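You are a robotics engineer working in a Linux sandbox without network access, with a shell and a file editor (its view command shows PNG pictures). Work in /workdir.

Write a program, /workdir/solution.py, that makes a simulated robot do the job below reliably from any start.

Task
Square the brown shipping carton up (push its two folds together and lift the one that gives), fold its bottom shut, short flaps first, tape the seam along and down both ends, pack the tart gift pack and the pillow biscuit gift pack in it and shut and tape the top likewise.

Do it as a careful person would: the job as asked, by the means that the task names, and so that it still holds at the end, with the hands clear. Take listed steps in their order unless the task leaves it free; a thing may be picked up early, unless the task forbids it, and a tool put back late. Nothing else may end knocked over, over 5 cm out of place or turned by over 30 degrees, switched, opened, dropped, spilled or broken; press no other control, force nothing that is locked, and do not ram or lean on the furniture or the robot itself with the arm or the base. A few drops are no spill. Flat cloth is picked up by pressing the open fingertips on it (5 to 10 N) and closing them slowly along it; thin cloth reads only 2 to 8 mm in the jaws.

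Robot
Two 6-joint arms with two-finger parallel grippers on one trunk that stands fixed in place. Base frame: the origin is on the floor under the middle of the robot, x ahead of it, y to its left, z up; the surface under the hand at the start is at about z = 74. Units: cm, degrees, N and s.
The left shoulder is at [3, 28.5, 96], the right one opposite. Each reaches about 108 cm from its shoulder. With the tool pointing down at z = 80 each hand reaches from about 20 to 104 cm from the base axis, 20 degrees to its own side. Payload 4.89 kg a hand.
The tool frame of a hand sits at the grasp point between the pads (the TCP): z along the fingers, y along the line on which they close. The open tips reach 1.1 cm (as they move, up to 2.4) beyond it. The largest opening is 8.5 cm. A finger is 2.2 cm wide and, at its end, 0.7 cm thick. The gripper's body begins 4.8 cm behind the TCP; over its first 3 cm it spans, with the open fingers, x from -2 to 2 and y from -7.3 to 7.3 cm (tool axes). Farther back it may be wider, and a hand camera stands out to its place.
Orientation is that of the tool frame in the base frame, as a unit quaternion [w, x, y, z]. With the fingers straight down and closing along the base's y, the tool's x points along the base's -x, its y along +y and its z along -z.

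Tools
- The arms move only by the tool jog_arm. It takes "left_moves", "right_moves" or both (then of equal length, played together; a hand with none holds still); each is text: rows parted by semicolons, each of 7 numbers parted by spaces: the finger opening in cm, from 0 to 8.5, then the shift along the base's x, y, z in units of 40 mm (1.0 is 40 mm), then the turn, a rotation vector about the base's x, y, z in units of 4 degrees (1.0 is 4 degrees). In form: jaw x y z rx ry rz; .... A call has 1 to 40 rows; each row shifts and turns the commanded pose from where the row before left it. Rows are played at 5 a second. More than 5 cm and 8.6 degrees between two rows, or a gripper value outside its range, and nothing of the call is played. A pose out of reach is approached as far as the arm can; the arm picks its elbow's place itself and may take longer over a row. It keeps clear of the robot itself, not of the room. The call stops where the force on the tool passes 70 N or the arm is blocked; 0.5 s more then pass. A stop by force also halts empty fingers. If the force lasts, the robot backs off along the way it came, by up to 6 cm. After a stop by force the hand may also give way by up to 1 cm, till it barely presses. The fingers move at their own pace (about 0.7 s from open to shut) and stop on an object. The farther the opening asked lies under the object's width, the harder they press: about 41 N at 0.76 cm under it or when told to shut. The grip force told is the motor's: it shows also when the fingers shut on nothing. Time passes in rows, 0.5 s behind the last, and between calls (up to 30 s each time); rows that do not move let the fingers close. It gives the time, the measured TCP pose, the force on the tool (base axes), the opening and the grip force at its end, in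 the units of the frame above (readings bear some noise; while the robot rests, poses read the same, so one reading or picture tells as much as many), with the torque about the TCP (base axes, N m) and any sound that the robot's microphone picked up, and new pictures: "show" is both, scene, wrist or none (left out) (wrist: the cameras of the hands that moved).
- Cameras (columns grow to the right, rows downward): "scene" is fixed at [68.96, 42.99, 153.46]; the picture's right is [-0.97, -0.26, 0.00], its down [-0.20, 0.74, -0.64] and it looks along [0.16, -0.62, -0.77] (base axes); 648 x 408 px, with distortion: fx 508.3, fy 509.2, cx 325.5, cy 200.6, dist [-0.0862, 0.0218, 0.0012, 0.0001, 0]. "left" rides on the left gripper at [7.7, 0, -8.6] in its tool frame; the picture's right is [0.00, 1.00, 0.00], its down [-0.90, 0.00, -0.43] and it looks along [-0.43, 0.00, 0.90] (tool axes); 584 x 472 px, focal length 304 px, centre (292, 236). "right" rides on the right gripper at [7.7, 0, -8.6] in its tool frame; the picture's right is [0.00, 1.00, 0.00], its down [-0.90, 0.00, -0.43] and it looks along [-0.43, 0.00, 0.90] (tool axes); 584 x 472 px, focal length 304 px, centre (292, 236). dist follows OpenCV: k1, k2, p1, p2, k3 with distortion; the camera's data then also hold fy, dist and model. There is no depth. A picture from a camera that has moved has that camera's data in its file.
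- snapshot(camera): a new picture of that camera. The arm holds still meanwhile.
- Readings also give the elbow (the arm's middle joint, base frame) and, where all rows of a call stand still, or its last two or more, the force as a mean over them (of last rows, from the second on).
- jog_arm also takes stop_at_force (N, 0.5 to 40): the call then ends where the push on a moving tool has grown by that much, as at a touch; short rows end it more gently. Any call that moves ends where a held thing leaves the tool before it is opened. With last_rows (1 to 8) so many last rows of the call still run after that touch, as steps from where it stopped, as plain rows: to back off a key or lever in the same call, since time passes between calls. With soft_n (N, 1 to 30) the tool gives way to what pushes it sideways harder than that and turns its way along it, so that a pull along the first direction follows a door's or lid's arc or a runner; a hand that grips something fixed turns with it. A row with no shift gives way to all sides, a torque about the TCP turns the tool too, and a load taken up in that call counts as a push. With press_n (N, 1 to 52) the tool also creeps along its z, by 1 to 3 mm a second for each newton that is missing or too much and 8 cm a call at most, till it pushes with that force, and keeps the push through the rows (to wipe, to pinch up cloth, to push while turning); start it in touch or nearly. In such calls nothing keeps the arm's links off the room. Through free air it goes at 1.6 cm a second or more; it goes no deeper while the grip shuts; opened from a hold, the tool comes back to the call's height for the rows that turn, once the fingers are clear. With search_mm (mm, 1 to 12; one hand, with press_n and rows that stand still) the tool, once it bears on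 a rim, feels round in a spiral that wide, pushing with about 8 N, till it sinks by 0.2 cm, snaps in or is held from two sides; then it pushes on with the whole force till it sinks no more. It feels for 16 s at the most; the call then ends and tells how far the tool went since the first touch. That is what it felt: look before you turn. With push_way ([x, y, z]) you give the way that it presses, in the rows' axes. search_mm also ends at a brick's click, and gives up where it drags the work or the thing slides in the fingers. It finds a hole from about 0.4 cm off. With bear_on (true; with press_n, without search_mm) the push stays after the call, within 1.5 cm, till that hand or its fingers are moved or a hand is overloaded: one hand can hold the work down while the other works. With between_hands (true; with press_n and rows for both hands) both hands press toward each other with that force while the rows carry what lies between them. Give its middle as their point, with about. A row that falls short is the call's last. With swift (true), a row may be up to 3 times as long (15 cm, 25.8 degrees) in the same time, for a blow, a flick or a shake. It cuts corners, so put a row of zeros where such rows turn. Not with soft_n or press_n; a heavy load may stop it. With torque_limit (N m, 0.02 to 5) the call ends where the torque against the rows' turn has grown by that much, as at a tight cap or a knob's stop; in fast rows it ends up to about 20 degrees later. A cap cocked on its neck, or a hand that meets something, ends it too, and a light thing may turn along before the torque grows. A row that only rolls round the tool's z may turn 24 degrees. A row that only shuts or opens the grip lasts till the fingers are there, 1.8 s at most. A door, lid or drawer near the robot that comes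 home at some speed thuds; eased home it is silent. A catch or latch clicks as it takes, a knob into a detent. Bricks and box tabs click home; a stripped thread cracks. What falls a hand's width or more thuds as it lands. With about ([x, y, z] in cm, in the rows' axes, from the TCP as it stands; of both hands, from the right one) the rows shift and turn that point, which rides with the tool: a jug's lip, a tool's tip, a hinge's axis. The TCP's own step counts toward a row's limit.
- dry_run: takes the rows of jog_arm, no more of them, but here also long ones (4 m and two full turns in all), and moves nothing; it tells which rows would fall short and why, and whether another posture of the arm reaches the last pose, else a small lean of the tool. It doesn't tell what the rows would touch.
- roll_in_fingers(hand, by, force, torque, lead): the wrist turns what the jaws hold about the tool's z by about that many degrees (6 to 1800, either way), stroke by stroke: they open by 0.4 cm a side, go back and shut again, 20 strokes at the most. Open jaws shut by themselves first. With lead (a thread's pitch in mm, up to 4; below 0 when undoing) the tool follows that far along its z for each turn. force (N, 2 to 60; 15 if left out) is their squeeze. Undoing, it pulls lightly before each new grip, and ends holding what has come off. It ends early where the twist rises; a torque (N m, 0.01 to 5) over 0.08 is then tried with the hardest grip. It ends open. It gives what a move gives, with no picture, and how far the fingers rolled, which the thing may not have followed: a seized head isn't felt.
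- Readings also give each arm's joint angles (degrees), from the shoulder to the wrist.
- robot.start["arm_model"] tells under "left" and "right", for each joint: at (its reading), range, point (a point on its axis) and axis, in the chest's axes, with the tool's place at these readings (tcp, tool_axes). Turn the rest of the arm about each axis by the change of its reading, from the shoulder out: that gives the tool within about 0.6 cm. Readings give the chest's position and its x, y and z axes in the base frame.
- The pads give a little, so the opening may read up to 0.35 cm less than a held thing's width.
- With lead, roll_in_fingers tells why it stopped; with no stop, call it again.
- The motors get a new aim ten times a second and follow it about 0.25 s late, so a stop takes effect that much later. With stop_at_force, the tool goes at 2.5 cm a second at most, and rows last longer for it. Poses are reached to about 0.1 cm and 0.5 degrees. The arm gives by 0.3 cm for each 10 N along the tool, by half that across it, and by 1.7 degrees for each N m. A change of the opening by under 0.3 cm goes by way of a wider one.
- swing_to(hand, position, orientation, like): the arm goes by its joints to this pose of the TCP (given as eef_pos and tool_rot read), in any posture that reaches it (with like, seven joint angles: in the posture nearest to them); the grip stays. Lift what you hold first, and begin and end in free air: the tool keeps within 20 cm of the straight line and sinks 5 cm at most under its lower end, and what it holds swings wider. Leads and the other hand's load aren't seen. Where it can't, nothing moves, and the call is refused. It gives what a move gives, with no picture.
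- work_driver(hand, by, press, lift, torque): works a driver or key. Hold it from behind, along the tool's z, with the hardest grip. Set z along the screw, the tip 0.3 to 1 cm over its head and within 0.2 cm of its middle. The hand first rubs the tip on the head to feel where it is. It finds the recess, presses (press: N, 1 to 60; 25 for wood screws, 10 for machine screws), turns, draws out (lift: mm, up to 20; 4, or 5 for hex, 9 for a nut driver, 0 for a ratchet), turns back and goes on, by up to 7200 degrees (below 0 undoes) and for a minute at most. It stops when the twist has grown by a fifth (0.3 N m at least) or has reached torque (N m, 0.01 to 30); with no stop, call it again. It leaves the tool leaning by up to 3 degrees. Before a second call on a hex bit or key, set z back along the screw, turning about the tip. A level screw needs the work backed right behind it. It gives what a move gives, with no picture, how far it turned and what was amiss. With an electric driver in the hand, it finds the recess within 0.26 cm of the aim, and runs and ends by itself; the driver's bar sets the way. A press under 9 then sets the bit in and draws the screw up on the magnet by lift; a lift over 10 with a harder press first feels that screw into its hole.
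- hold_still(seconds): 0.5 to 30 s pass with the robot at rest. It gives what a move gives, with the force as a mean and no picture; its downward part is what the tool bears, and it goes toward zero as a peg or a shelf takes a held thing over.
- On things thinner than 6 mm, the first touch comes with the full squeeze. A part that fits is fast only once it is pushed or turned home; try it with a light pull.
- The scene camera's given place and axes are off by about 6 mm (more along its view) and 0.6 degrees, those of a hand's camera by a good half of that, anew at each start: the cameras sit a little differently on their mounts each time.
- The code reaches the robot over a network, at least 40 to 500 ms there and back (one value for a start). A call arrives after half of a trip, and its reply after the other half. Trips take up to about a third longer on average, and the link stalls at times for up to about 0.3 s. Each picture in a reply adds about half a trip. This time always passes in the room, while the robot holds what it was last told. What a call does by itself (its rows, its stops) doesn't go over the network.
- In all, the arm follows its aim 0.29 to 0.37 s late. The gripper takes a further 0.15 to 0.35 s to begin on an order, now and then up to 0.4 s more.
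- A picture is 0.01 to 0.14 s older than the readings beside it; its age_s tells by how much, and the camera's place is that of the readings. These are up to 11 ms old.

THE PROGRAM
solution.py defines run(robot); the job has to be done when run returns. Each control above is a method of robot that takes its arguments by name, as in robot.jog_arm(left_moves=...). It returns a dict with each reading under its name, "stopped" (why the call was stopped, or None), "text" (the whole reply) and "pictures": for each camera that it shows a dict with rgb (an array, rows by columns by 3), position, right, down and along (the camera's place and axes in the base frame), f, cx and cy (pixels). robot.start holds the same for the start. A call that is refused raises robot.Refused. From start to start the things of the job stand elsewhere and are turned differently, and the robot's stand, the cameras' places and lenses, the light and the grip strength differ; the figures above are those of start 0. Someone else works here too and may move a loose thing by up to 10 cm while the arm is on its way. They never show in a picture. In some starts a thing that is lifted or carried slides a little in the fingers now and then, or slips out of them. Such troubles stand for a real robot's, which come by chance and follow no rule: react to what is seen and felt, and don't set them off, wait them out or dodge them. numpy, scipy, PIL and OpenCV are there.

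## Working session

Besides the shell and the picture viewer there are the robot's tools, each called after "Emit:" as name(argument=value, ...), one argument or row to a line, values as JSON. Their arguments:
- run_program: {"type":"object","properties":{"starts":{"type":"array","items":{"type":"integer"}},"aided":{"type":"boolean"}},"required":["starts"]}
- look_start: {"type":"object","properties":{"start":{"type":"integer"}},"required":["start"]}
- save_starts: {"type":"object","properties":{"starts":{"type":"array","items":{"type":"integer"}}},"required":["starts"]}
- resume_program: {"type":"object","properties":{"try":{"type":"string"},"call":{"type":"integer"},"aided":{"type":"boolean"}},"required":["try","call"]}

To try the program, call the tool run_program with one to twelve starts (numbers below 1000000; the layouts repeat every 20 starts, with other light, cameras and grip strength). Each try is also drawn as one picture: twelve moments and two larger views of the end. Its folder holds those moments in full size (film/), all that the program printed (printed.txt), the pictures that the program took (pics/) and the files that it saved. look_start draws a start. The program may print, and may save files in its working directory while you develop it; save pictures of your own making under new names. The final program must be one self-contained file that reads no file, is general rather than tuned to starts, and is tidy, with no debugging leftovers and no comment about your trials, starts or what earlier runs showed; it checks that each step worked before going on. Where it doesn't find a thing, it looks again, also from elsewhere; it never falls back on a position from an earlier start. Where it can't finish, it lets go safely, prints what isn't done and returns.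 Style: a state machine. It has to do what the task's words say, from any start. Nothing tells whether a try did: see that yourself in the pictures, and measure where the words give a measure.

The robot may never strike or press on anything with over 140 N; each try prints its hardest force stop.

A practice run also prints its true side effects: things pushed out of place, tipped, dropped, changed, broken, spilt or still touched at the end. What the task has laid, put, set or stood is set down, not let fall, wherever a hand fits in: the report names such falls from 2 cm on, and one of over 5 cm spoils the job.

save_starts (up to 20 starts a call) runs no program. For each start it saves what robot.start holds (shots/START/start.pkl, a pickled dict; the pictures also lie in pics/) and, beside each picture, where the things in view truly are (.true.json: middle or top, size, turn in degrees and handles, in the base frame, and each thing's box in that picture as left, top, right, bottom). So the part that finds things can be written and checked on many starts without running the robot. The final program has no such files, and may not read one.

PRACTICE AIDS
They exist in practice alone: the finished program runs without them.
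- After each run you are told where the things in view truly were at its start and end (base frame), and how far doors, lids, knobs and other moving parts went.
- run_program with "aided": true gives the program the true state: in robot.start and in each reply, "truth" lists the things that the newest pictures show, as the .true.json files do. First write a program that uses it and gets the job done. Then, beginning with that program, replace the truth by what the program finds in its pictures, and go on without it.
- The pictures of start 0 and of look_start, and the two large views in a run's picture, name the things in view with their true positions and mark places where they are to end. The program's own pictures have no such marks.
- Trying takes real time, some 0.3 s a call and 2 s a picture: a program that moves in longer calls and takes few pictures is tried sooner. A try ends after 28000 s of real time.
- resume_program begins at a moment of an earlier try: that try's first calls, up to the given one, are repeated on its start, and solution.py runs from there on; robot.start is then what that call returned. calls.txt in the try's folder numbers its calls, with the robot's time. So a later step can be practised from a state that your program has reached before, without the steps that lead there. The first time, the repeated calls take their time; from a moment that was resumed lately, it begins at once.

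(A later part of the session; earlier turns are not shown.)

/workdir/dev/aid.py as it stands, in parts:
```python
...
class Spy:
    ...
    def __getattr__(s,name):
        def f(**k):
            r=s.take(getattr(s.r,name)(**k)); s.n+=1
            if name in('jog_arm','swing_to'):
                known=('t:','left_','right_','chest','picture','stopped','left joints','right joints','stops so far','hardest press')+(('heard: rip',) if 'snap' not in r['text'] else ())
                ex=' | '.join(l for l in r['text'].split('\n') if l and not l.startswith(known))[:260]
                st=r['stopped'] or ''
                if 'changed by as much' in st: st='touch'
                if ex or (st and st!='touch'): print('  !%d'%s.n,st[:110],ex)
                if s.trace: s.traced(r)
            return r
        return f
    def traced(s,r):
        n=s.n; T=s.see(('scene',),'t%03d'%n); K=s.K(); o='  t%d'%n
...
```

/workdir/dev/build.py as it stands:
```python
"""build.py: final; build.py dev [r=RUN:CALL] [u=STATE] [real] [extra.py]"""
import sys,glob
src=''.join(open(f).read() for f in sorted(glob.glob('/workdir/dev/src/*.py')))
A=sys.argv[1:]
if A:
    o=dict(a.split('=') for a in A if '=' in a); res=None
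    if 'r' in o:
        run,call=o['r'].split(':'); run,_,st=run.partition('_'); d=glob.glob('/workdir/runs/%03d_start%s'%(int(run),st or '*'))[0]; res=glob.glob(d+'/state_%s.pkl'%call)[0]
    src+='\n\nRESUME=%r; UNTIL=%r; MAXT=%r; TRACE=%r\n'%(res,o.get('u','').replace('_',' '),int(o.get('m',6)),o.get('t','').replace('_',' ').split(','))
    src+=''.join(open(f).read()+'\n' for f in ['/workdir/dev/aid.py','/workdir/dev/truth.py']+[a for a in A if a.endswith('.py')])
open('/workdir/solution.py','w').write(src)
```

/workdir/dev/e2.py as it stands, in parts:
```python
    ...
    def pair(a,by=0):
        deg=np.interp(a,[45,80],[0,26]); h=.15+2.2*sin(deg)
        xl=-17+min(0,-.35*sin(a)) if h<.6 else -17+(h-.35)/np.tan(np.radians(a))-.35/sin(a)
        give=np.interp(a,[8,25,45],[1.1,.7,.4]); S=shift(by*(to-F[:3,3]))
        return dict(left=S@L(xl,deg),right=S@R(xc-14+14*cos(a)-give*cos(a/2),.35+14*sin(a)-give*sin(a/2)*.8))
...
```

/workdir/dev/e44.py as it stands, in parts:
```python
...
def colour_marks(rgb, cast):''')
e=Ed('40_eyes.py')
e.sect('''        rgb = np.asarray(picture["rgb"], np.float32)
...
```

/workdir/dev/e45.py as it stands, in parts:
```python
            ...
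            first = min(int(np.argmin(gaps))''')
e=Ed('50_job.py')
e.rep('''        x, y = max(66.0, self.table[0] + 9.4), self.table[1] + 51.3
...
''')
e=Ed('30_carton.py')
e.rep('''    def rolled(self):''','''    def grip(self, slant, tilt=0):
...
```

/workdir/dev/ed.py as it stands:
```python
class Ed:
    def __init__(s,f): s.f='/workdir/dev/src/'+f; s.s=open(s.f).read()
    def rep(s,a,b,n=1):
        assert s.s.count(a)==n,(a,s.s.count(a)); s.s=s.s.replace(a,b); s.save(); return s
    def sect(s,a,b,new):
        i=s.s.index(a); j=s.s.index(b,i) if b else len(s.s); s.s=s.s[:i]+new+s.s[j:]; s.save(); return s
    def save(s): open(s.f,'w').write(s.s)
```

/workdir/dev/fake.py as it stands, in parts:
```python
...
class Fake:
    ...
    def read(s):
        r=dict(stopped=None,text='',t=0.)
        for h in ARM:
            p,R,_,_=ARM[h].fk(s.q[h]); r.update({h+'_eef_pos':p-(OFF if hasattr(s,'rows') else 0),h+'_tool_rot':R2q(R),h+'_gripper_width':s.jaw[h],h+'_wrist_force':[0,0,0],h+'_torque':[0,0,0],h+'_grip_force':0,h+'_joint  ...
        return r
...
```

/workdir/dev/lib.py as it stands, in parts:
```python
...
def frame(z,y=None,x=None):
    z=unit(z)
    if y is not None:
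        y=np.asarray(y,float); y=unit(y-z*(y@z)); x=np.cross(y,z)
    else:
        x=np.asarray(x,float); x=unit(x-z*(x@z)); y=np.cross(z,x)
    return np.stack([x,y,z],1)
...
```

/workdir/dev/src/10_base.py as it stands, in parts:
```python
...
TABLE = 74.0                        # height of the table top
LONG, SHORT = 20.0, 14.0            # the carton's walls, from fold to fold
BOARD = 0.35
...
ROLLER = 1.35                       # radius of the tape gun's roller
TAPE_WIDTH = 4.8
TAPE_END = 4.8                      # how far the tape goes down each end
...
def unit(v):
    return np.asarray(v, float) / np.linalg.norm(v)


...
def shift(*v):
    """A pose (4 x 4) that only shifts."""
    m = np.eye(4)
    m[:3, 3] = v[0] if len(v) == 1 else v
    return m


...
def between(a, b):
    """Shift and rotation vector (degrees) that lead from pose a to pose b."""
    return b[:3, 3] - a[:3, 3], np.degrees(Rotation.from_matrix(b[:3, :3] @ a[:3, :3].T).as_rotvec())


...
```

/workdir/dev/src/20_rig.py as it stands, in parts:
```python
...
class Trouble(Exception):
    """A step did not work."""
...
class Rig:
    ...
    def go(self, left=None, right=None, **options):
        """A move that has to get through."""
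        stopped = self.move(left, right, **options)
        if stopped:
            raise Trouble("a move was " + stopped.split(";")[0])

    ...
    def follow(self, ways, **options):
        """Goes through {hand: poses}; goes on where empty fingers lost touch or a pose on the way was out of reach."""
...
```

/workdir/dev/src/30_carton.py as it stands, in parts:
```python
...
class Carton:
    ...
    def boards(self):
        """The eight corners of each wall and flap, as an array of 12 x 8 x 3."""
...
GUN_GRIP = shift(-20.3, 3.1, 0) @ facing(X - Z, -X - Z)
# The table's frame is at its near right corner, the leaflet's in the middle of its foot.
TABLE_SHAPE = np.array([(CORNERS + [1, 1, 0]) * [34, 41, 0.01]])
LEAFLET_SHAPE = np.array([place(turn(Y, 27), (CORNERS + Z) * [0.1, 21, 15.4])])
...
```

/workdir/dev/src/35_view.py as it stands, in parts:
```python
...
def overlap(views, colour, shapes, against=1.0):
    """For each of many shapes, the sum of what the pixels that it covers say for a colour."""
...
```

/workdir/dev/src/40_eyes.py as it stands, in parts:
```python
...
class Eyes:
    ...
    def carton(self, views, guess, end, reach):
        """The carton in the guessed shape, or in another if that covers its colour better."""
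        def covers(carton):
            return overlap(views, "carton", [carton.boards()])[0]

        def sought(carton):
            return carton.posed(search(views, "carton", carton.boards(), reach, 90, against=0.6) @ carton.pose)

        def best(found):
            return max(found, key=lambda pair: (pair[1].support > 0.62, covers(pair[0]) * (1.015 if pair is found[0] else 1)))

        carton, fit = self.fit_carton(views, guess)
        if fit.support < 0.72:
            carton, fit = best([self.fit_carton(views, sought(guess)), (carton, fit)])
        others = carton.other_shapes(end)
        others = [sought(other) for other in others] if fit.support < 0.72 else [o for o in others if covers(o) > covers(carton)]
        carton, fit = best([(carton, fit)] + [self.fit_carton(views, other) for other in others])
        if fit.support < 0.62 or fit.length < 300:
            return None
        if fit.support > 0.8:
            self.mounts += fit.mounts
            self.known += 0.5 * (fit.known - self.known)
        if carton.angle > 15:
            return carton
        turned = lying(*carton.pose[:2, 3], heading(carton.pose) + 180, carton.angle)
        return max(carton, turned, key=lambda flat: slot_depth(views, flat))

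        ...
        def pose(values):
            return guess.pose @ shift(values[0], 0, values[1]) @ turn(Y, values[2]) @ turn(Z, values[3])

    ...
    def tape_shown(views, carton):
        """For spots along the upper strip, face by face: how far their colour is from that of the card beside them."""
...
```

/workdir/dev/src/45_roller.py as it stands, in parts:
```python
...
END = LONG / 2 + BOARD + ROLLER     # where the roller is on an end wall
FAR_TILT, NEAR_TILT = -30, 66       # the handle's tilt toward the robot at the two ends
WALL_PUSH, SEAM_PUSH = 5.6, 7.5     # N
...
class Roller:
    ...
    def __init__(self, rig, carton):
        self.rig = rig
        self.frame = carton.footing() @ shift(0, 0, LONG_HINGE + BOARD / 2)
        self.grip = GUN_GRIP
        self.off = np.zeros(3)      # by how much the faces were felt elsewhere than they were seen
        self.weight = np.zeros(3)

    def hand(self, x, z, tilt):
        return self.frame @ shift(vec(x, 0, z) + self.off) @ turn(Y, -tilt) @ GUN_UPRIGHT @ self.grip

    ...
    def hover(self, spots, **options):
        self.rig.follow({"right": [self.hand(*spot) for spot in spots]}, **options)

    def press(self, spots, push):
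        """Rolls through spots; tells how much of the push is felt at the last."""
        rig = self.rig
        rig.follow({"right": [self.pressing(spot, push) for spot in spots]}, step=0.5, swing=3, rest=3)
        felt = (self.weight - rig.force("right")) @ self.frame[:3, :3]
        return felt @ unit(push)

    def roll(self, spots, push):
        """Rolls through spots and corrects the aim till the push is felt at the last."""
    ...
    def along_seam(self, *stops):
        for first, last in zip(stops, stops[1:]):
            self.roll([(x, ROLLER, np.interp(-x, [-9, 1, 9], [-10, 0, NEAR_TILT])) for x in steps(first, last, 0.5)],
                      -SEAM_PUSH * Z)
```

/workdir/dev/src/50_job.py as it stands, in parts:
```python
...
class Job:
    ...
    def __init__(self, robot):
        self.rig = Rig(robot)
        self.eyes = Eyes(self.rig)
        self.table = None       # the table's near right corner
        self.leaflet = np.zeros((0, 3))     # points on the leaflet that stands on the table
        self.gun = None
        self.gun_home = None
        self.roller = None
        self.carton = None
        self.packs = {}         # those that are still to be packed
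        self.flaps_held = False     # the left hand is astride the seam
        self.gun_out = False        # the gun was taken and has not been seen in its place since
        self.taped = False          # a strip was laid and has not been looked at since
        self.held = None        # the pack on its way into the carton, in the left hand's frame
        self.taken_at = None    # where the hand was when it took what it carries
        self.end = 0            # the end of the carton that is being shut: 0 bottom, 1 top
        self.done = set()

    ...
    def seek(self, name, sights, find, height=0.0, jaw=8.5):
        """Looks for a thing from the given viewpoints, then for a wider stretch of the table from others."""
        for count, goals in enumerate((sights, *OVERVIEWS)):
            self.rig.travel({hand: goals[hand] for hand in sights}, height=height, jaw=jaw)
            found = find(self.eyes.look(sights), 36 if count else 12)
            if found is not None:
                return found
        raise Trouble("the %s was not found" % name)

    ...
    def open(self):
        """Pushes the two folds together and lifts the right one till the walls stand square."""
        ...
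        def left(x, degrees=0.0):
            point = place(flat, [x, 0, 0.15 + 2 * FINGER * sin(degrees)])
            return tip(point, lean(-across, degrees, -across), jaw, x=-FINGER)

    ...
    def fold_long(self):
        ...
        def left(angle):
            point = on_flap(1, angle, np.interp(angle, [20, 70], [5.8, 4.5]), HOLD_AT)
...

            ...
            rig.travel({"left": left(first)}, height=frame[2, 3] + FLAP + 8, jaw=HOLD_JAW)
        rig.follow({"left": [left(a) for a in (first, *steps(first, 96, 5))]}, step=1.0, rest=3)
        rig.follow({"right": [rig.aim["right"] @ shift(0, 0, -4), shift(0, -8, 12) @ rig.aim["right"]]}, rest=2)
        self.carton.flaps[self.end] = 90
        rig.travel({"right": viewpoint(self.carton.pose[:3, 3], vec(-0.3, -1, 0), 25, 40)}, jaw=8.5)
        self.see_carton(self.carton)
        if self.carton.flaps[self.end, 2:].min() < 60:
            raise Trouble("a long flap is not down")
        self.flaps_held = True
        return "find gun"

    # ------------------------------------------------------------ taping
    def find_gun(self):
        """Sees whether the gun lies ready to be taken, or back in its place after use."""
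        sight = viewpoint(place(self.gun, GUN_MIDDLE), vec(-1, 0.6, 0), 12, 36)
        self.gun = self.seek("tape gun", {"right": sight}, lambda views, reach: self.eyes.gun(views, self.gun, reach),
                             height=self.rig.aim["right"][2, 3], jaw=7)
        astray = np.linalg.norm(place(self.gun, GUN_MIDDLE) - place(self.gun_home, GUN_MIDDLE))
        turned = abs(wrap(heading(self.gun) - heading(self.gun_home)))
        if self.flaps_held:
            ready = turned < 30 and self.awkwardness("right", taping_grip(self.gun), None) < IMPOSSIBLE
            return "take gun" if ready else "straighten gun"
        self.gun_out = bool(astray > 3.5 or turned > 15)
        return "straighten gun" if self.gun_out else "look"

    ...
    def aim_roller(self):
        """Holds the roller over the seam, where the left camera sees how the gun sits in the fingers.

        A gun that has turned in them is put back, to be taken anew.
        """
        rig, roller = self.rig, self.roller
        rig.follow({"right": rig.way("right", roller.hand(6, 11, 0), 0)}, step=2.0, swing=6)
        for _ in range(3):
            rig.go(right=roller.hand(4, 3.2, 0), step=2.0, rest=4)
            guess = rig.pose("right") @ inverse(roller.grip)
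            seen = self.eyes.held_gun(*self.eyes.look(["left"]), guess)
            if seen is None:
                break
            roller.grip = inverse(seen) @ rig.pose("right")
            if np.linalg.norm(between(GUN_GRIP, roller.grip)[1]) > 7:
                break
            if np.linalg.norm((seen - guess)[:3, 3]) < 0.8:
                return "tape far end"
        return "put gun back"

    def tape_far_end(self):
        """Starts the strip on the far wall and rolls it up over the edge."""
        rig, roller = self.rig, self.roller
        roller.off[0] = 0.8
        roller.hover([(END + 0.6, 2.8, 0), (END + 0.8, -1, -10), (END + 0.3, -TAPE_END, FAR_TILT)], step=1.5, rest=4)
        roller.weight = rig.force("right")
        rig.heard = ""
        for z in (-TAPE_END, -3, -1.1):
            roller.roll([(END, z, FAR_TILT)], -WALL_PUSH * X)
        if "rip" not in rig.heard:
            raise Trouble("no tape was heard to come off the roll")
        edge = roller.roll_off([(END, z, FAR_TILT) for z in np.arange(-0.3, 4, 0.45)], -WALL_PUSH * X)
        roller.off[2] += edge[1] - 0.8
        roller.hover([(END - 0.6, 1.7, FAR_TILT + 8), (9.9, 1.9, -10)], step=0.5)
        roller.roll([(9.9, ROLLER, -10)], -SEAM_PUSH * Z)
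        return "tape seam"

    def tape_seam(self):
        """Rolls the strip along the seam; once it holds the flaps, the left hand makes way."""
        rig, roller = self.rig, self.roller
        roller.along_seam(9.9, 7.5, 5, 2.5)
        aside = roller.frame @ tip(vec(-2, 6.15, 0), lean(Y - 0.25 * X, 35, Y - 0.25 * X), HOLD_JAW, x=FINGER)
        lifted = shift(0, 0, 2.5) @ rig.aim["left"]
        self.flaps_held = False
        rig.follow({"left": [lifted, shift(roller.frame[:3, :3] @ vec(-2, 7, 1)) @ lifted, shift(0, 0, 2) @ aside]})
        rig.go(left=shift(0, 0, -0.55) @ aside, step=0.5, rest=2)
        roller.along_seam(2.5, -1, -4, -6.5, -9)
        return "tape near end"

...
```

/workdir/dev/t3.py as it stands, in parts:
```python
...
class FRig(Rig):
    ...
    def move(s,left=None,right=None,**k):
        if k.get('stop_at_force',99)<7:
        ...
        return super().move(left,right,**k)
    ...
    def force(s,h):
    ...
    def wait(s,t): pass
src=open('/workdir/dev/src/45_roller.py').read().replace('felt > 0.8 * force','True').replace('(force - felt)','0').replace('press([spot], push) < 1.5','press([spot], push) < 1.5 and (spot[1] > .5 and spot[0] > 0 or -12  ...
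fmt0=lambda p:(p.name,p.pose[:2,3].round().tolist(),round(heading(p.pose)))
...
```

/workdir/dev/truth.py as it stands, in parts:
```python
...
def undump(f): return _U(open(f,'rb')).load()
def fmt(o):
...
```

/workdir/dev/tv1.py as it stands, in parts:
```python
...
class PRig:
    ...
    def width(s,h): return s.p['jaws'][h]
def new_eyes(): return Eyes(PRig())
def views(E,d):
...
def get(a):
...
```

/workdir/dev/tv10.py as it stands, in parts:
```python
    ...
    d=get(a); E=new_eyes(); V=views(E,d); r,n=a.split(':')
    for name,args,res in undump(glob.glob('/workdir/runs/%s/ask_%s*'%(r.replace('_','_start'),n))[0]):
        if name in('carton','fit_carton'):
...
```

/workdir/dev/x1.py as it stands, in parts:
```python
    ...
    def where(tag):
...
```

```bash
cd /workdir/dev && export OMP_NUM_THREADS=1 && python3 - <<'E'
from ed import Ed
e=Ed('40_eyes.py')
e.sect('''        """The carton in the guessed shape, or in another''','''        def sought(carton):''','''        """The carton in the guessed shape, or in another if that suits the views better.

        With its bottom up or down it has the same outline, so there the tape decides.
        """
        def merit(carton, favour=1.0):
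            taped = 0
            if end == 1 and carton.pose[2, 2] > 0.7:
                taped = np.sign(np.median(self.tape_shown(views, carton)["seam"]) - 0.55)
            return taped, favour * overlap(views, "carton", [carton.boards()])[0]

''')
e.rep('''(pair[1].support > 0.62, covers(pair[0]) * (1.015 if pair is found[0] else 1)))''','''(pair[1].support > 0.62, merit(pair[0], 1.015 if pair is found[0] else 1)))''')
e.rep('''[o for o in others if covers(o) > covers(carton)]''','''[o for o in others if merit(o) > merit(carton)]''')

e=Ed('45_roller.py')
e.rep('''        self.weight = np.zeros(3)
''','''        self.weight = np.zeros(3)
        self.felt = np.zeros(3)     # the roller's push on the carton
''')
e.rep('''        felt = (self.weight - rig.force("right")) @ self.frame[:3, :3]
        return felt @ unit(push)
''','''        if "snap" in rig.heard:
            raise Trouble("the tape parted too early")
        self.felt = (self.weight - rig.force("right")) @ self.frame[:3, :3]
        return self.felt @ unit(push)
''')
e.rep('''                      -SEAM_PUSH * Z)
''','''                      -SEAM_PUSH * Z)
            if self.felt[0] < -4.5:
                raise Trouble("the roller is caught")

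    def mount(self):
        """Sets the roller on the far end of the long flaps, farther in where it meets their edge; tells where."""
        for x in (9.5, 8.7, 7.9):
            self.hover([(x, 2.2, -10)], step=0.5)
            self.roll([(x, ROLLER, -10)], -SEAM_PUSH * Z)
            if self.felt[0] > -2.6:
                return x
        raise Trouble("the roller does not get onto the long flaps")
''')
e=Ed('50_job.py')
e.rep('''        self.flaps_held = False     # the left hand is astride the seam
        self.gun_out = False        # the gun was taken and has not been seen in its place since
        self.taped = False          # a strip was laid and has not been looked at since
''','''        self.hold = None        # the left hand's aim while it holds the long flaps down
        self.gun_out = False    # the gun was taken and has not been seen in its place since
        self.taped = False      # a strip was laid and has not been looked at since
''')
e.rep('''        self.flaps_held = True
        return "find gun"
''','''        self.hold = left(96)
        return "find gun"

    def renew_hold(self):
        """Presses the long flaps down anew, as each stop of either arm eases the left hand."""
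        self.rig.go(left=self.hold, step=0.3)
''')
e.rep("        if self.flaps_held:\n","        if self.hold is not None:\n            self.renew_hold()\n")
e.rep('''            if np.linalg.norm(between(GUN_GRIP, roller.grip)[1]) > 7:''','''            if np.linalg.norm(between(GUN_GRIP, roller.grip)[1]) > 7 or rig.width("right") > HANDLE + 0.17:''')
e.rep('''FAR_TILT)], step=1.5, rest=4)
''','''FAR_TILT)], step=1.5, rest=4)
        self.renew_hold()
''')
e.rep('''        roller.hover([(END - 0.6, 1.7, FAR_TILT + 8), (9.9, 1.9, -10)], step=0.5)
        roller.roll([(9.9, ROLLER, -10)], -SEAM_PUSH * Z)
''','''        roller.hover([(END - 0.6, 1.9, FAR_TILT + 8)], step=0.5)
''')
e.rep("roller.along_seam(9.9, 7.5, 5, 2.5)","roller.along_seam(roller.mount(), 7, 5, 2.5)")
e.rep('''        self.flaps_held = False
        rig.follow({"left": [lifted''','''        self.hold = None
        rig.follow({"left": [lifted''')
e.rep('''        self.flaps_held = False
        if rig.holds["left"]:''','''        self.hold = None
        if rig.holds["right"]:
            rig.move(right=shift(0, 0, 2) @ rig.pose("right"), step=0.5)
        if rig.holds["left"]:''')
e.rep('''            if found is not None:
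                return found
        raise Trouble("the %s was not found" % name)''','''            if found is not None and self.on_table(getattr(found, "pose", found)):
                return found
        raise Trouble("the %s was not found" % name)

    def on_table(self, pose):
        return np.all(np.abs(pose[:2, 3] - self.table - TABLE_SIZE / 2) < TABLE_SIZE / 2 + 5)''')
Ed('10_base.py').rep('''LONG, SHORT = 20.0''','''TABLE_SIZE = np.array([68.0, 82.0])
LONG, SHORT = 20.0''').rep('''TAPE_WIDTH = 4.8''','''HANDLE = 2.2                        # thickness of its handle
TAPE_WIDTH = 4.8''')
Ed('30_carton.py').rep("[34, 41, 0.01]","[*TABLE_SIZE / 2, 0.01]")
E
grep -n "flaps_held" src/* *.py | head; cat > tv12.py <<'E'
from tv1 import *
for a in sys.argv[1:]:
    d=get(a); E=new_eyes(); V=views(E,d); r,n=a.split(':')
    for name,args,res in undump(glob.glob('/workdir/runs/%s/ask_%s*'%(r.replace('_','_start'),n))[0]):
        if name=='carton': t=time.time(); print(a,fmt(E.carton(V,*args)),'|',fmt(res),'%.0fs'%(time.time()-t))
E
python3 tv12.py 044_84:156 044_84:143 044_84:165 043_83:206 043_86:206 044_89:327 044_89:259 044_89:244
```

```text
e43.py:21:e.rep('''        self.flaps_held = False     # the left hand is astride the seam
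e43.py:22:''','''        self.flaps_held = False     # the left hand is astride the seam
e43.py:33:        self.flaps_held = True
e43.py:37:        self.flaps_held = True
e43.py:47:        if self.flaps_held:
e43.py:68:e.rep('''        return "take gun" if self.flaps_held else "check seam"
x7.py:7:    s.flaps_held=True; home=s.gun_home
044_84:156 K[ 68.6 -12.2  86.2] y-14 z1.00 a88 [[90, 90, 90, 90], [0, 0, 0, 0]] | K[ 68.6 -12.2  79.2] y166 z-1.00 a92 [[90, 90, 90, 90], [0, 85, 0, 0]] 16s
044_84:143 K[ 72.6 -11.1  86.2] y-32 z1.00 a88 [[90, 90, 90, 90], [0, 0, 0, 0]] | K[ 72.6 -11.1  86.2] y-32 z1.00 a88 [[90, 90, 90, 90], [0, 0, 0, 0]] 1s
044_84:165 K[ 68.1 -13.9  86.2] y-13 z1.00 a88 [[90, 90, 90, 90], [0, 0, 0, 0]] | K[ 67.9 -14.   79.2] y167 z-1.00 a92 [[90, 90, 90, 90], [0, 85, 3, -1]] 1s
043_83:206 K[ 68.5 -12.5  79.2] y173 z-1.00 a88 [[90, 90, 90, 90], [0, 0, -27, -27]] | K[ 68.5 -12.5  79.2] y173 z-1.00 a88 [[90, 90, 90, 90], [0, 0, -27, -27]] 1s
043_86:206 K[65.9 -7.3 79.2] y174 z-1.00 a89 [[90, 90, 90, 90], [0, 0, -27, -27]] | K[65.9 -7.3 79.2] y174 z-1.00 a89 [[90, 90, 90, 90], [0, 0, -27, -27]] 1s
044_89:327 K[ 72.5 -16.6  79.2] y146 z-1.00 a89 [[90, 90, 90, 90], [90, 90, 90, 90]] | K[ 72.5 -16.6  79.2] y146 z-1.00 a89 [[90, 90, 90, 90], [90, 90, 90, 90]] 1s
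044_89:259 K[ 72.1 -16.4  79.2] y145 z-1.00 a89 [[90, 90, 90, 90], [90, 90, 90, 90]] | K[ 72.1 -16.4  79.2] y145 z-1.00 a89 [[90, 90, 90, 90], [90, 90, 90, 90]] 1s
044_89:244 K[ 68.7 -17.8  79.2] y173 z-1.00 a87 [[90, 90, 90, 90], [85, 85, -27, -27]] | K[ 68.7 -17.8  79.2] y173 z-1.00 a87 [[90, 90, 90, 90], [85, 85, -27, -27]] 1s
```

```bash
cd /workdir/dev && python3 - <<'E'
from ed import Ed
e=Ed('50_job.py')
e.rep('''        self.renew_hold()
        roller.weight = rig.force("right")
''','''        roller.weight = rig.force("right")
        self.renew_hold()
''')
s=open('aid.py').read()
s=s.replace('''                if s.trace: s.traced(r)''','''                if s.trace: s.traced(r)
                g=lambda h:'%s%s F%s w%.2f'%(h[0].upper(),np.round(r[h+'_eef_pos'],1),np.array(r.get(h+'_mean force',r[h+'_wrist_force'])).round(1),r[h+'_gripper_width'])
                open('forces.txt','a').write('%d %s %s %s\\n'%(s.n,g('left'),g('right'),st[:60]))''')
open('aid.py','w').write(s)
E
cd /workdir && python3 dev/build.py dev m=8 && python3 -c "import ast;ast.parse(open('solution.py').read())" && cd dev && OMP_NUM_THREADS=1 timeout 100 python3 t3.py 0 2>&1 | tail -8
```

```text
layout 0
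```

Emit:
run_program(
  starts=[87,88,90,91,92,94,95,96,97,98,99,100],
  aided=true,
)

```text
start 87: the program ran to its end; ended at 808 s after 301 calls; force stops 0; side effects: none; picture: runs/045_start87/film.png
truly, at the start (base frame, cm): brown shipping carton middle [67.1, -9.9, 74.2], turned -84.0 degrees; tart gift pack middle [68.1, 9.1, 75.9], turned 105.0 degrees; brown shipping carton inside top [62.7, -10.3, 81.3], turned -84.0 degrees; pillow biscuit gift pack middle [88.5, 5.2, 75.9], turned -4.0 degrees; brown shipping carton back bottom flap middle [60.0, -24.7, 75.1], turned to 0.0 degrees (shut 90.0, open 0.0); brown shipping carton back wall middle [68.6, -23.8, 75.1], turned to 178.0 degrees (shut 90.0, open 0.0); brown shipping carton front bottom flap middle [58.5, -10.7, 74.2], turned to 0.0 degrees (shut 90.0, open 0.0); blue tape gun middle [69.3, -44.5, 76.9], turned 2.0 degrees; brown shipping carton left bottom flap middle [58.6, -7.7, 74.8], turned to 0.0 degrees (shut 90.0, open 0.0); brown shipping carton back top flap middle [77.1, -22.9, 75.1], turned to 0.0 degrees (shut 90.0, open 0.0); brown shipping carton left wall middle [66.8, -6.9, 74.8], turned to 2.0 degrees (shut 90.0, open 0.0); brown shipping carton front top flap middle [75.7, -9.0, 74.2], turned to 0.0 degrees (shut 90.0, open 0.0); brown shipping carton left top flap middle [75.0, -6.0, 74.8], turned to 0.0 degrees (shut 90.0, open 0.0)
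truly, at the end (base frame, cm): brown shipping carton middle [63.4, -18.5, 79.2], turned 153.0 degrees; brown shipping carton left top flap middle [72.5, -15.0, 83.9], turned to 89.9 degrees (shut 90.0, open 0.0); brown shipping carton left wall middle [75.7, -16.6, 79.2], turned to 89.1 degrees (shut 90.0, open 0.0); brown shipping carton right top flap middle [60.7, -9.0, 83.9], turned to 89.9 degrees (shut 90.0, open 0.0); carton leaflet middle [99.5, -23.2, 87.3], turned -98.0 degrees; brown shipping carton front top flap middle [65.0, -15.3, 84.3], turned to 90.3 degrees (shut 90.0, open 0.0); brown shipping carton back top flap middle [68.1, -8.7, 84.3], turned to 90.3 degrees (shut 90.0, open 0.0); brown shipping carton right wall middle [57.4, -7.5, 79.2], turned to 89.1 degrees (shut 90.0, open 0.0); brown shipping carton back wall middle [69.7, -5.6, 79.2], turned to 90.9 degrees (shut 90.0, open 0.0); blue tape gun middle [69.0, -44.8, 76.9], turned -8.0 degrees
truly, parts that move: brown shipping carton back bottom flap turns from 90 (shut) to 0 (open) degrees: 0 at the start, 0 to 90.3 on the way, 90 at the end; brown shipping carton back wall turns from 90 (shut) to 0 (open) degrees: 178 at the start, 45 to 178 on the way, 90.9 at the end; brown shipping carton front bottom flap turns from 90 (shut) to 0 (open) degrees: 0 at the start, 0 to 90.3 on the way, 90 at the end; brown shipping carton left bottom flap turns from 90 (shut) to 0 (open) degrees: 0 at the start, -28 to 143.8 on the way, 89.7 at the end; brown shipping carton back top flap turns from 90 (shut) to 0 (open) degrees: 0 at the start, -53.6 to 90.3 on the way, 90.3 at the end; brown shipping carton left wall turns from 90 (shut) to 0 (open) degrees: 2 at the start, 2 to 135 on the way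, 89.1 at the end; brown shipping carton front top flap turns from 90 (shut) to 0 (open) degrees: 0 at the start, -53.5 to 90.3 on the way, 90.3 at the end; brown shipping carton left top flap turns from 90 (shut) to 0 (open) degrees: 0 at the start, 0 to 137.7 on the way, 89.9 at the end
  !128  heard: snap
  !286  heard: snap
The carton is packed and taped shut.

start 88: the program ran to its end; ended at 828 s after 305 calls; force stops 0; side effects: none; picture: runs/045_start88/film.png
truly, at the start (base frame, cm): brown shipping carton middle [65.8, -10.7, 74.2], turned -80.0 degrees; tart gift pack middle [59.1, 8.3, 75.9], turned -1.0 degrees; brown shipping carton inside top [61.5, -11.4, 81.3], turned -80.0 degrees; pillow biscuit gift pack middle [76.8, 8.1, 75.9], turned -154.0 degrees; blue tape gun middle [64.3, -44.5, 76.9], turned 2.0 degrees; brown shipping carton back wall middle [68.2, -24.5, 75.1], turned to 178.0 degrees (shut 90.0, open 0.0); brown shipping carton back bottom flap middle [59.7, -25.9, 75.1], turned to 0.0 degrees (shut 90.0, open 0.0); brown shipping carton back top flap middle [76.7, -23.0, 75.1], turned to 0.0 degrees (shut 90.0, open 0.0); brown shipping carton front bottom flap middle [57.3, -12.2, 74.2], turned to 0.0 degrees (shut 90.0, open 0.0); brown shipping carton left wall middle [65.3, -7.7, 74.8], turned to 2.0 degrees (shut 90.0, open 0.0); brown shipping carton left bottom flap middle [57.2, -9.1, 74.8], turned to 0.0 degrees (shut 90.0, open 0.0); brown shipping carton front top flap middle [74.4, -9.2, 74.2], turned to 0.0 degrees (shut 90.0, open 0.0); carton leaflet middle [98.5, -17.6, 87.3], turned -97.0 degrees; brown shipping carton left top flap middle [73.5, -6.3, 74.8], turned to 0.0 degrees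 (shut 90.0, open 0.0)
truly, at the end (base frame, cm): brown shipping carton middle [63.2, -18.8, 79.2], turned 153.0 degrees; brown shipping carton left top flap middle [72.3, -15.3, 83.9], turned to 90.0 degrees (shut 90.0, open 0.0); brown shipping carton left wall middle [75.5, -16.9, 79.2], turned to 89.5 degrees (shut 90.0, open 0.0); brown shipping carton right top flap middle [60.5, -9.4, 83.9], turned to 90.0 degrees (shut 90.0, open 0.0); brown shipping carton front top flap middle [64.8, -15.6, 84.3], turned to 90.3 degrees (shut 90.0, open 0.0); carton leaflet middle [98.5, -17.6, 87.3], turned -97.0 degrees; brown shipping carton back top flap middle [67.9, -9.1, 84.3], turned to 90.3 degrees (shut 90.0, open 0.0); brown shipping carton right wall middle [57.3, -7.8, 79.2], turned to 89.5 degrees (shut 90.0, open 0.0); brown shipping carton back wall middle [69.5, -5.9, 79.2], turned to 90.5 degrees (shut 90.0, open 0.0); blue tape gun middle [63.6, -44.9, 76.9], turned -8.0 degrees
truly, parts that move: brown shipping carton back wall turns from 90 (shut) to 0 (open) degrees: 178 at the start, 45 to 178 on the way, 90.5 at the end; brown shipping carton back bottom flap turns from 90 (shut) to 0 (open) degrees: 0 at the start, 0 to 90.3 on the way, 90 at the end; brown shipping carton back top flap turns from 90 (shut) to 0 (open) degrees: 0 at the start, -54.3 to 90.3 on the way, 90.3 at the end; brown shipping carton front bottom flap turns from 90 (shut) to 0 (open) degrees: 0 at the start, 0 to 90.3 on the way, 90 at the end; brown shipping carton left wall turns from 90 (shut) to 0 (open) degrees: 2 at the start, 2 to 135 on the way, 89.5 at the end; brown shipping carton left bottom flap turns from 90 (shut) to 0 (open) degrees: 0 at the start,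 -26.7 to 144 on the way, 89.7 at the end; brown shipping carton front top flap turns from 90 (shut) to 0 (open) degrees: 0 at the start, -53.6 to 90.3 on the way, 90.3 at the end; brown shipping carton left top flap turns from 90 (shut) to 0 (open) degrees: 0 at the start, 0 to 136.2 on the way, 90 at the end
  !129  heard: snap
?210 fit_carton K[ 65.7 -12.8  79.2] y172 z-1.00 a88 [[90, 90, 90, 90], [0, 0, 3, -27]] sup [0.93] err [ 0.1 -0.  -0. ] 0.0 a0 f30 1s
  !290  heard: snap
The carton is packed and taped shut.

start 90: the program ran to its end; ended at 945 s after 331 calls; force stops 0; side effects: none; picture: runs/045_start90/film.png
truly, at the start (base frame, cm): brown shipping carton middle [73.2, -21.6, 74.2], turned -78.0 degrees; tart gift pack middle [71.9, -1.6, 75.9], turned -90.0 degrees; brown shipping carton inside top [68.8, -22.5, 81.3], turned -78.0 degrees; pillow biscuit gift pack middle [93.2, 2.0, 75.9], turned 173.0 degrees; brown shipping carton front bottom flap middle [64.8, -23.4, 74.2], turned to 0.0 degrees (shut 90.0, open 0.0); brown shipping carton left bottom flap middle [64.5, -20.3, 74.8], turned to 0.0 degrees (shut 90.0, open 0.0); brown shipping carton back bottom flap middle [67.7, -37.1, 75.1], turned to 0.0 degrees (shut 90.0, open 0.0); brown shipping carton right bottom flap middle [68.7, -39.9, 74.4], turned to -0.0 degrees (shut 90.0, open 0.0); brown shipping carton left wall middle [72.6, -18.6, 74.8], turned to 2.0 degrees (shut 90.0, open 0.0); brown shipping carton back wall middle [76.2, -35.2, 75.1], turned to 178.0 degrees (shut 90.0, open 0.0); brown shipping carton left top flap middle [80.6, -16.9, 74.8], turned to 0.0 degrees (shut 90.0, open 0.0); brown shipping carton front top flap middle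 [81.6, -19.7, 74.2], turned to 0.0 degrees (shut 90.0, open 0.0); brown shipping carton back top flap middle [84.6, -33.4, 75.1], turned to 0.0 degrees (shut 90.0, open 0.0)
truly, at the end (base frame, cm): brown shipping carton middle [67.9, -26.7, 79.2], turned 143.0 degrees; brown shipping carton left top flap middle [77.4, -24.9, 83.9], turned to 90.0 degrees (shut 90.0, open 0.0); brown shipping carton left wall middle [80.3, -27.1, 79.2], turned to 89.3 degrees (shut 90.0, open 0.0); brown shipping carton right top flap middle [66.9, -16.9, 83.9], turned to 90.0 degrees (shut 90.0, open 0.0); brown shipping carton front top flap middle [70.1, -23.8, 84.3], turned to 90.2 degrees (shut 90.0, open 0.0); brown shipping carton back top flap middle [74.3, -18.0, 84.3], turned to 90.3 degrees (shut 90.0, open 0.0); brown shipping carton right wall middle [64.1, -14.7, 79.2], turned to 89.3 degrees (shut 90.0, open 0.0); blue tape gun middle [79.6, -55.0, 76.9], turned -8.0 degrees; brown shipping carton back wall middle [76.5, -15.1, 79.2], turned to 90.7 degrees (shut 90.0, open 0.0); carton leaflet middle [107.1, -24.4, 87.3], turned -92.0 degrees
truly, parts that move: brown shipping carton front bottom flap turns from 90 (shut) to 0 (open) degrees: 0 at the start, 0 to 90.3 on the way, 90 at the end; brown shipping carton left bottom flap turns from 90 (shut) to 0 (open) degrees: 0 at the start, -27 to 142.7 on the way, 89.7 at the end; brown shipping carton back bottom flap turns from 90 (shut) to 0 (open) degrees: 0 at the start, -0.1 to 90.3 on the way, 90 at the end; brown shipping carton right bottom flap turns from 90 (shut) to 0 (open) degrees: -0 at the start, -1.4 to 141.9 on the way, 89.7 at the end; brown shipping carton left wall turns from 90 (shut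) to 0 (open) degrees: 2 at the start, 2 to 135 on the way, 89.3 at the end; brown shipping carton back wall turns from 90 (shut) to 0 (open) degrees: 178 at the start, 45 to 178 on the way, 90.7 at the end; brown shipping carton left top flap turns from 90 (shut) to 0 (open) degrees: 0 at the start, 0 to 137.4 on the way, 90 at the end; brown shipping carton front top flap turns from 90 (shut) to 0 (open) degrees: 0 at the start, -55 to 90.3 on the way, 90.2 at the end
  !125  heard: snap
?187 fit_carton K[ 68.7 -22.2  79.2] y174 z-1.00 a89 [[90, 90, 90, 90], [0, 0, 3, -27]] sup [0.8] err [ 0.1 -0.1 -0. ] 0.2 a0 f31 1s
  !204 stopped in row 11 (left hand): the held thing left the tool; the commanded pose is now the measured one 
@204 take pack: the pillow pack has left the fingers
@210 check pack: the pillow pack does not show in the carton
?237 fit_carton K[ 68.7 -22.2  79.2] y174 z-1.00 a89 [[90, 90, 90, 90], [0, 0, 3, -27]] sup [0.92] err [ 0.1 -0.1 -0. ] 0.3 a0 f31 0s
  !315  heard: snap
The carton is packed and taped shut.

start 91: the program ran to its end; ended at 909 s after 303 calls; force stops 0; side effects: none; picture: runs/045_start91/film.png
truly, at the start (base frame, cm): tart gift pack middle [59.3, 15.3, 75.9], turned 84.0 degrees; brown shipping carton inside top [56.6, -7.6, 81.3], turned -71.0 degrees; pillow biscuit gift pack middle [83.4, 13.9, 75.9], turned 75.0 degrees; brown shipping carton back bottom flap middle [57.1, -22.2, 75.1], turned to 0.0 degrees (shut 90.0, open 0.0); brown shipping carton back wall middle [65.3, -19.4, 75.1], turned to 178.0 degrees (shut 90.0, open 0.0); blue tape gun middle [64.3, -39.5, 76.9], turned 2.0 degrees; brown shipping carton back top flap middle [73.5, -16.7, 75.1], turned to 0.0 degrees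 (shut 90.0, open 0.0); brown shipping carton front bottom flap middle [52.7, -8.9, 74.2], turned to 0.0 degrees (shut 90.0, open 0.0); brown shipping carton left bottom flap middle [52.1, -6.0, 74.8], turned to 0.0 degrees (shut 90.0, open 0.0); brown shipping carton left wall middle [59.9, -3.3, 74.8], turned to 2.0 degrees (shut 90.0, open 0.0); brown shipping carton front top flap middle [69.0, -3.4, 74.2], turned to 0.0 degrees (shut 90.0, open 0.0); brown shipping carton left top flap middle [67.7, -0.7, 74.8], turned to 0.0 degrees (shut 90.0, open 0.0)
truly, at the end (base frame, cm): brown shipping carton middle [64.5, -12.8, 79.2], turned 158.0 degrees; brown shipping carton left top flap middle [73.3, -8.7, 83.9], turned to 89.9 degrees (shut 90.0, open 0.0); brown shipping carton left wall middle [76.6, -10.0, 79.2], turned to 89.3 degrees (shut 90.0, open 0.0); carton leaflet middle [99.6, -18.2, 87.3], turned -79.0 degrees; brown shipping carton right top flap middle [61.1, -3.6, 83.9], turned to 89.9 degrees (shut 90.0, open 0.0); brown shipping carton front top flap middle [65.9, -9.5, 84.3], turned to 90.2 degrees (shut 90.0, open 0.0); brown shipping carton back top flap middle [68.5, -2.8, 84.3], turned to 90.3 degrees (shut 90.0, open 0.0); brown shipping carton right wall middle [57.8, -2.2, 79.2], turned to 89.3 degrees (shut 90.0, open 0.0); brown shipping carton back wall middle [69.9, 0.5, 79.2], turned to 90.7 degrees (shut 90.0, open 0.0); blue tape gun middle [64.6, -40.2, 76.9], turned -8.0 degrees
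truly, parts that move: brown shipping carton back bottom flap turns from 90 (shut) to 0 (open) degrees: 0 at the start, 0 to 90.3 on the way, 90 at the end; brown shipping carton back wall turns from 90 (shut) to 0 (open) degrees: 178 at the start, 45 to 178 on the way, 90.7 at the end; brown shipping carton back top flap turns from 90 (shut) to 0 (open) degrees: 0 at the start, -54.6 to 90.3 on the way, 90.3 at the end; brown shipping carton front bottom flap turns from 90 (shut) to 0 (open) degrees: 0 at the start, 0 to 90.3 on the way, 90 at the end; brown shipping carton left bottom flap turns from 90 (shut) to 0 (open) degrees: 0 at the start, -27.4 to 141.7 on the way, 89.7 at the end; brown shipping carton left wall turns from 90 (shut) to 0 (open) degrees: 2 at the start, 2 to 135 on the way, 89.3 at the end; brown shipping carton front top flap turns from 90 (shut) to 0 (open) degrees: 0 at the start, -53.1 to 90.3 on the way, 90.2 at the end; brown shipping carton left top flap turns from 90 (shut) to 0 (open) degrees: 0 at the start, 0 to 137.1 on the way, 89.9 at the end
?3 gun None sup [0.51]  3s
  !130  heard: snap
  !288  heard: snap
The carton is packed and taped shut.

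start 92: the program ran to its end; ended at 826 s after 301 calls; force stops 0; side effects: none; picture: runs/045_start92/film.png
truly, at the start (base frame, cm): brown shipping carton middle [81.9, -6.7, 74.2], turned -69.0 degrees; tart gift pack middle [64.7, 12.2, 75.9], turned 125.0 degrees; brown shipping carton inside top [77.8, -8.3, 81.3], turned -69.0 degrees; pillow biscuit gift pack middle [91.6, 14.9, 75.9], turned -8.0 degrees; blue tape gun middle [74.3, -39.5, 76.9], turned 2.0 degrees; brown shipping carton back bottom flap middle [78.9, -22.9, 75.1], turned to 0.0 degrees (shut 90.0, open 0.0); brown shipping carton back wall middle [87.0, -19.8, 75.1], turned to 178.0 degrees (shut 90.0, open 0.0); brown shipping carton front bottom flap middle [73.9, -9.8, 74.2], turned to 0.0 degrees (shut 90.0, open 0.0); brown shipping carton left bottom flap middle [73.2, -6.9, 74.8], turned to 0.0 degrees (shut 90.0, open 0.0); brown shipping carton back top flap middle [95.0, -16.6, 75.1], turned to 0.0 degrees (shut 90.0, open 0.0); brown shipping carton left wall middle [80.8, -3.9, 74.8], turned to 2.0 degrees (shut 90.0, open 0.0); brown shipping carton front top flap middle [90.0, -3.6, 74.2], turned to 0.0 degrees (shut 90.0, open 0.0)
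truly, at the end (base frame, cm): brown shipping carton middle [64.3, -14.3, 79.2], turned 154.0 degrees; brown shipping carton left top flap middle [73.3, -10.7, 83.9], turned to 90.0 degrees (shut 90.0, open 0.0); brown shipping carton left wall middle [76.6, -12.3, 79.2], turned to 89.3 degrees (shut 90.0, open 0.0); brown shipping carton right top flap middle [61.5, -4.9, 83.9], turned to 90.0 degrees (shut 90.0, open 0.0); brown shipping carton front top flap middle [65.9, -11.1, 84.3], turned to 90.3 degrees (shut 90.0, open 0.0); brown shipping carton back top flap middle [68.9, -4.5, 84.3], turned to 90.3 degrees (shut 90.0, open 0.0); brown shipping carton right wall middle [58.2, -3.4, 79.2], turned to 89.3 degrees (shut 90.0, open 0.0); blue tape gun middle [74.6, -39.8, 76.9], turned -8.0 degrees; brown shipping carton back wall middle [70.5, -1.3, 79.2], turned to 90.7 degrees (shut 90.0, open 0.0); carton leaflet middle [114.0, -6.6, 87.3], turned -91.0 degrees
truly, parts that move: brown shipping carton back bottom flap turns from 90 (shut) to 0 (open) degrees: 0 at the start, -0.2 to 90.3 on the way, 90 at the end; brown shipping carton back wall turns from 90 (shut) to 0 (open) degrees: 178 at the start, 45 to 178 on the way, 90.7 at the end; brown shipping carton front bottom flap turns from 90 (shut) to 0 (open) degrees: 0 at the start, 0 to 90.3 on the way, 90 at the end; brown shipping carton left bottom flap turns from 90 (shut) to 0 (open) degrees: 0 at the start, -27.4 to 141.6 on the way, 89.7 at the end; brown shipping carton back top flap turns from 90 (shut) to 0 (open) degrees: 0 at the start, -54.4 to 90.3 on the way, 90.3 at the end; brown shipping carton left wall turns from 90 (shut) to 0 (open) degrees: 2 at the start, 2 to 135 on the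 way, 89.3 at the end; brown shipping carton front top flap turns from 90 (shut) to 0 (open) degrees: 0 at the start, -56.1 to 90.3 on the way, 90.3 at the end; brown shipping carton left top flap turns from 90 (shut) to 0 (open) degrees: 0 at the start, 0 to 136.7 on the way, 90 at the end
  !127  heard: snap
  !286  heard: snap
The carton is packed and taped shut.

start 94: the program ran to its end; ended at 832 s after 296 calls; force stops 0; side effects: none; picture: runs/045_start94/film.png
truly, at the start (base frame, cm): brown shipping carton middle [74.1, -11.4, 74.2], turned -94.0 degrees; tart gift pack middle [74.3, 9.2, 75.9], turned -20.0 degrees; brown shipping carton inside top [69.7, -11.1, 81.3], turned -94.0 degrees; pillow biscuit gift pack middle [92.2, 9.7, 75.9], turned 128.0 degrees; brown shipping carton back bottom flap middle [64.4, -24.7, 75.1], turned to 0.0 degrees (shut 90.0, open 0.0); brown shipping carton back wall middle [73.0, -25.3, 75.1], turned to 178.0 degrees (shut 90.0, open 0.0); brown shipping carton back top flap middle [81.6, -26.0, 75.1], turned to 0.0 degrees (shut 90.0, open 0.0); brown shipping carton front bottom flap middle [65.5, -10.7, 74.2], turned to 0.0 degrees (shut 90.0, open 0.0); brown shipping carton left bottom flap middle [66.1, -7.8, 74.8], turned to 0.0 degrees (shut 90.0, open 0.0); brown shipping carton left wall middle [74.3, -8.4, 74.8], turned to 2.0 degrees (shut 90.0, open 0.0); blue tape gun middle [79.3, -44.5, 76.9], turned 2.0 degrees; brown shipping carton front top flap middle [82.7, -12.1, 74.2], turned to 0.0 degrees (shut 90.0, open 0.0); brown shipping carton left top flap middle [82.6, -9.0, 74.8], turned to 0.0 degrees (shut 90.0, open 0.0)
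truly, at the end (base frame, cm): brown shipping carton middle [69.1, -17.8, 79.2], turned 147.0 degrees; brown shipping carton left top flap middle [78.4, -15.3, 83.9], turned to 89.9 degrees (shut 90.0, open 0.0); brown shipping carton left wall middle [81.4, -17.2, 79.2], turned to 88.9 degrees (shut 90.0, open 0.0); brown shipping carton right top flap middle [67.4, -8.0, 83.9], turned to 89.9 degrees (shut 90.0, open 0.0); brown shipping carton front top flap middle [71.0, -14.8, 84.3], turned to 90.2 degrees (shut 90.0, open 0.0); brown shipping carton back top flap middle [74.8, -8.6, 84.3], turned to 90.2 degrees (shut 90.0, open 0.0); brown shipping carton right wall middle [64.4, -6.1, 79.2], turned to 88.9 degrees (shut 90.0, open 0.0); blue tape gun middle [79.6, -44.4, 76.9], turned -8.0 degrees; brown shipping carton back wall middle [76.7, -5.6, 79.2], turned to 91.1 degrees (shut 90.0, open 0.0); carton leaflet middle [117.6, -15.2, 87.3], turned -90.0 degrees
truly, parts that move: brown shipping carton back bottom flap turns from 90 (shut) to 0 (open) degrees: 0 at the start, -0.1 to 90.3 on the way, 90 at the end; brown shipping carton back wall turns from 90 (shut) to 0 (open) degrees: 178 at the start, 45 to 178 on the way, 91.1 at the end; brown shipping carton back top flap turns from 90 (shut) to 0 (open) degrees: 0 at the start, -54.6 to 90.3 on the way, 90.2 at the end; brown shipping carton front bottom flap turns from 90 (shut) to 0 (open) degrees: 0 at the start, 0 to 90.3 on the way, 90 at the end; brown shipping carton left bottom flap turns from 90 (shut) to 0 (open) degrees: 0 at the start, -26.5 to 143.3 on the way, 89.7 at the end; brown shipping carton left wall turns from 90 (shut) to 0 (open) degrees: 2 at the start, 2 to 135 on the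 way, 88.9 at the end; brown shipping carton front top flap turns from 90 (shut) to 0 (open) degrees: 0 at the start, -53.5 to 90.3 on the way, 90.2 at the end; brown shipping carton left top flap turns from 90 (shut) to 0 (open) degrees: 0 at the start, 0 to 137 on the way, 89.9 at the end
  !124  heard: snap
?184 fit_carton K[ 69.3 -12.7  79.2] y175 z-1.00 a88 [[90, 90, 90, 90], [0, 0, 3, -27]] sup [0.81] err [ 0.2  0.1 -0. ] 0.1 a0 f30 0s
  !281  heard: snap
The carton is packed and taped shut.

start 95: the program ran to its end; ended at 815 s after 299 calls; force stops 0; side effects: none; picture: runs/045_start95/film.png
truly, at the start (base frame, cm): brown shipping carton middle [63.1, -1.3, 74.2], turned -87.0 degrees; tart gift pack middle [71.2, 16.2, 75.9], turned -14.0 degrees; brown shipping carton inside top [58.7, -1.5, 81.3], turned -87.0 degrees; pillow biscuit gift pack middle [86.6, 9.4, 75.9], turned 25.0 degrees; brown shipping carton back bottom flap middle [55.3, -15.7, 75.1], turned to 0.0 degrees (shut 90.0, open 0.0); brown shipping carton back wall middle [63.9, -15.3, 75.1], turned to 178.0 degrees (shut 90.0, open 0.0); brown shipping carton left wall middle [63.0, 1.7, 74.8], turned to 2.0 degrees (shut 90.0, open 0.0); brown shipping carton back top flap middle [72.5, -14.8, 75.1], turned to 0.0 degrees (shut 90.0, open 0.0); brown shipping carton left top flap middle [71.2, 2.1, 74.8], turned to 0.0 degrees (shut 90.0, open 0.0); brown shipping carton front bottom flap middle [54.5, -1.8, 74.2], turned to 0.0 degrees (shut 90.0, open 0.0); brown shipping carton left bottom flap middle [54.8, 1.3, 74.8], turned to 0.0 degrees (shut 90.0, open 0.0); brown shipping carton front top flap middle [71.8, -0.8, 74.2], turned to 0.0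 degrees (shut 90.0, open 0.0); blue tape gun middle [69.3, -39.5, 76.9], turned 2.0 degrees
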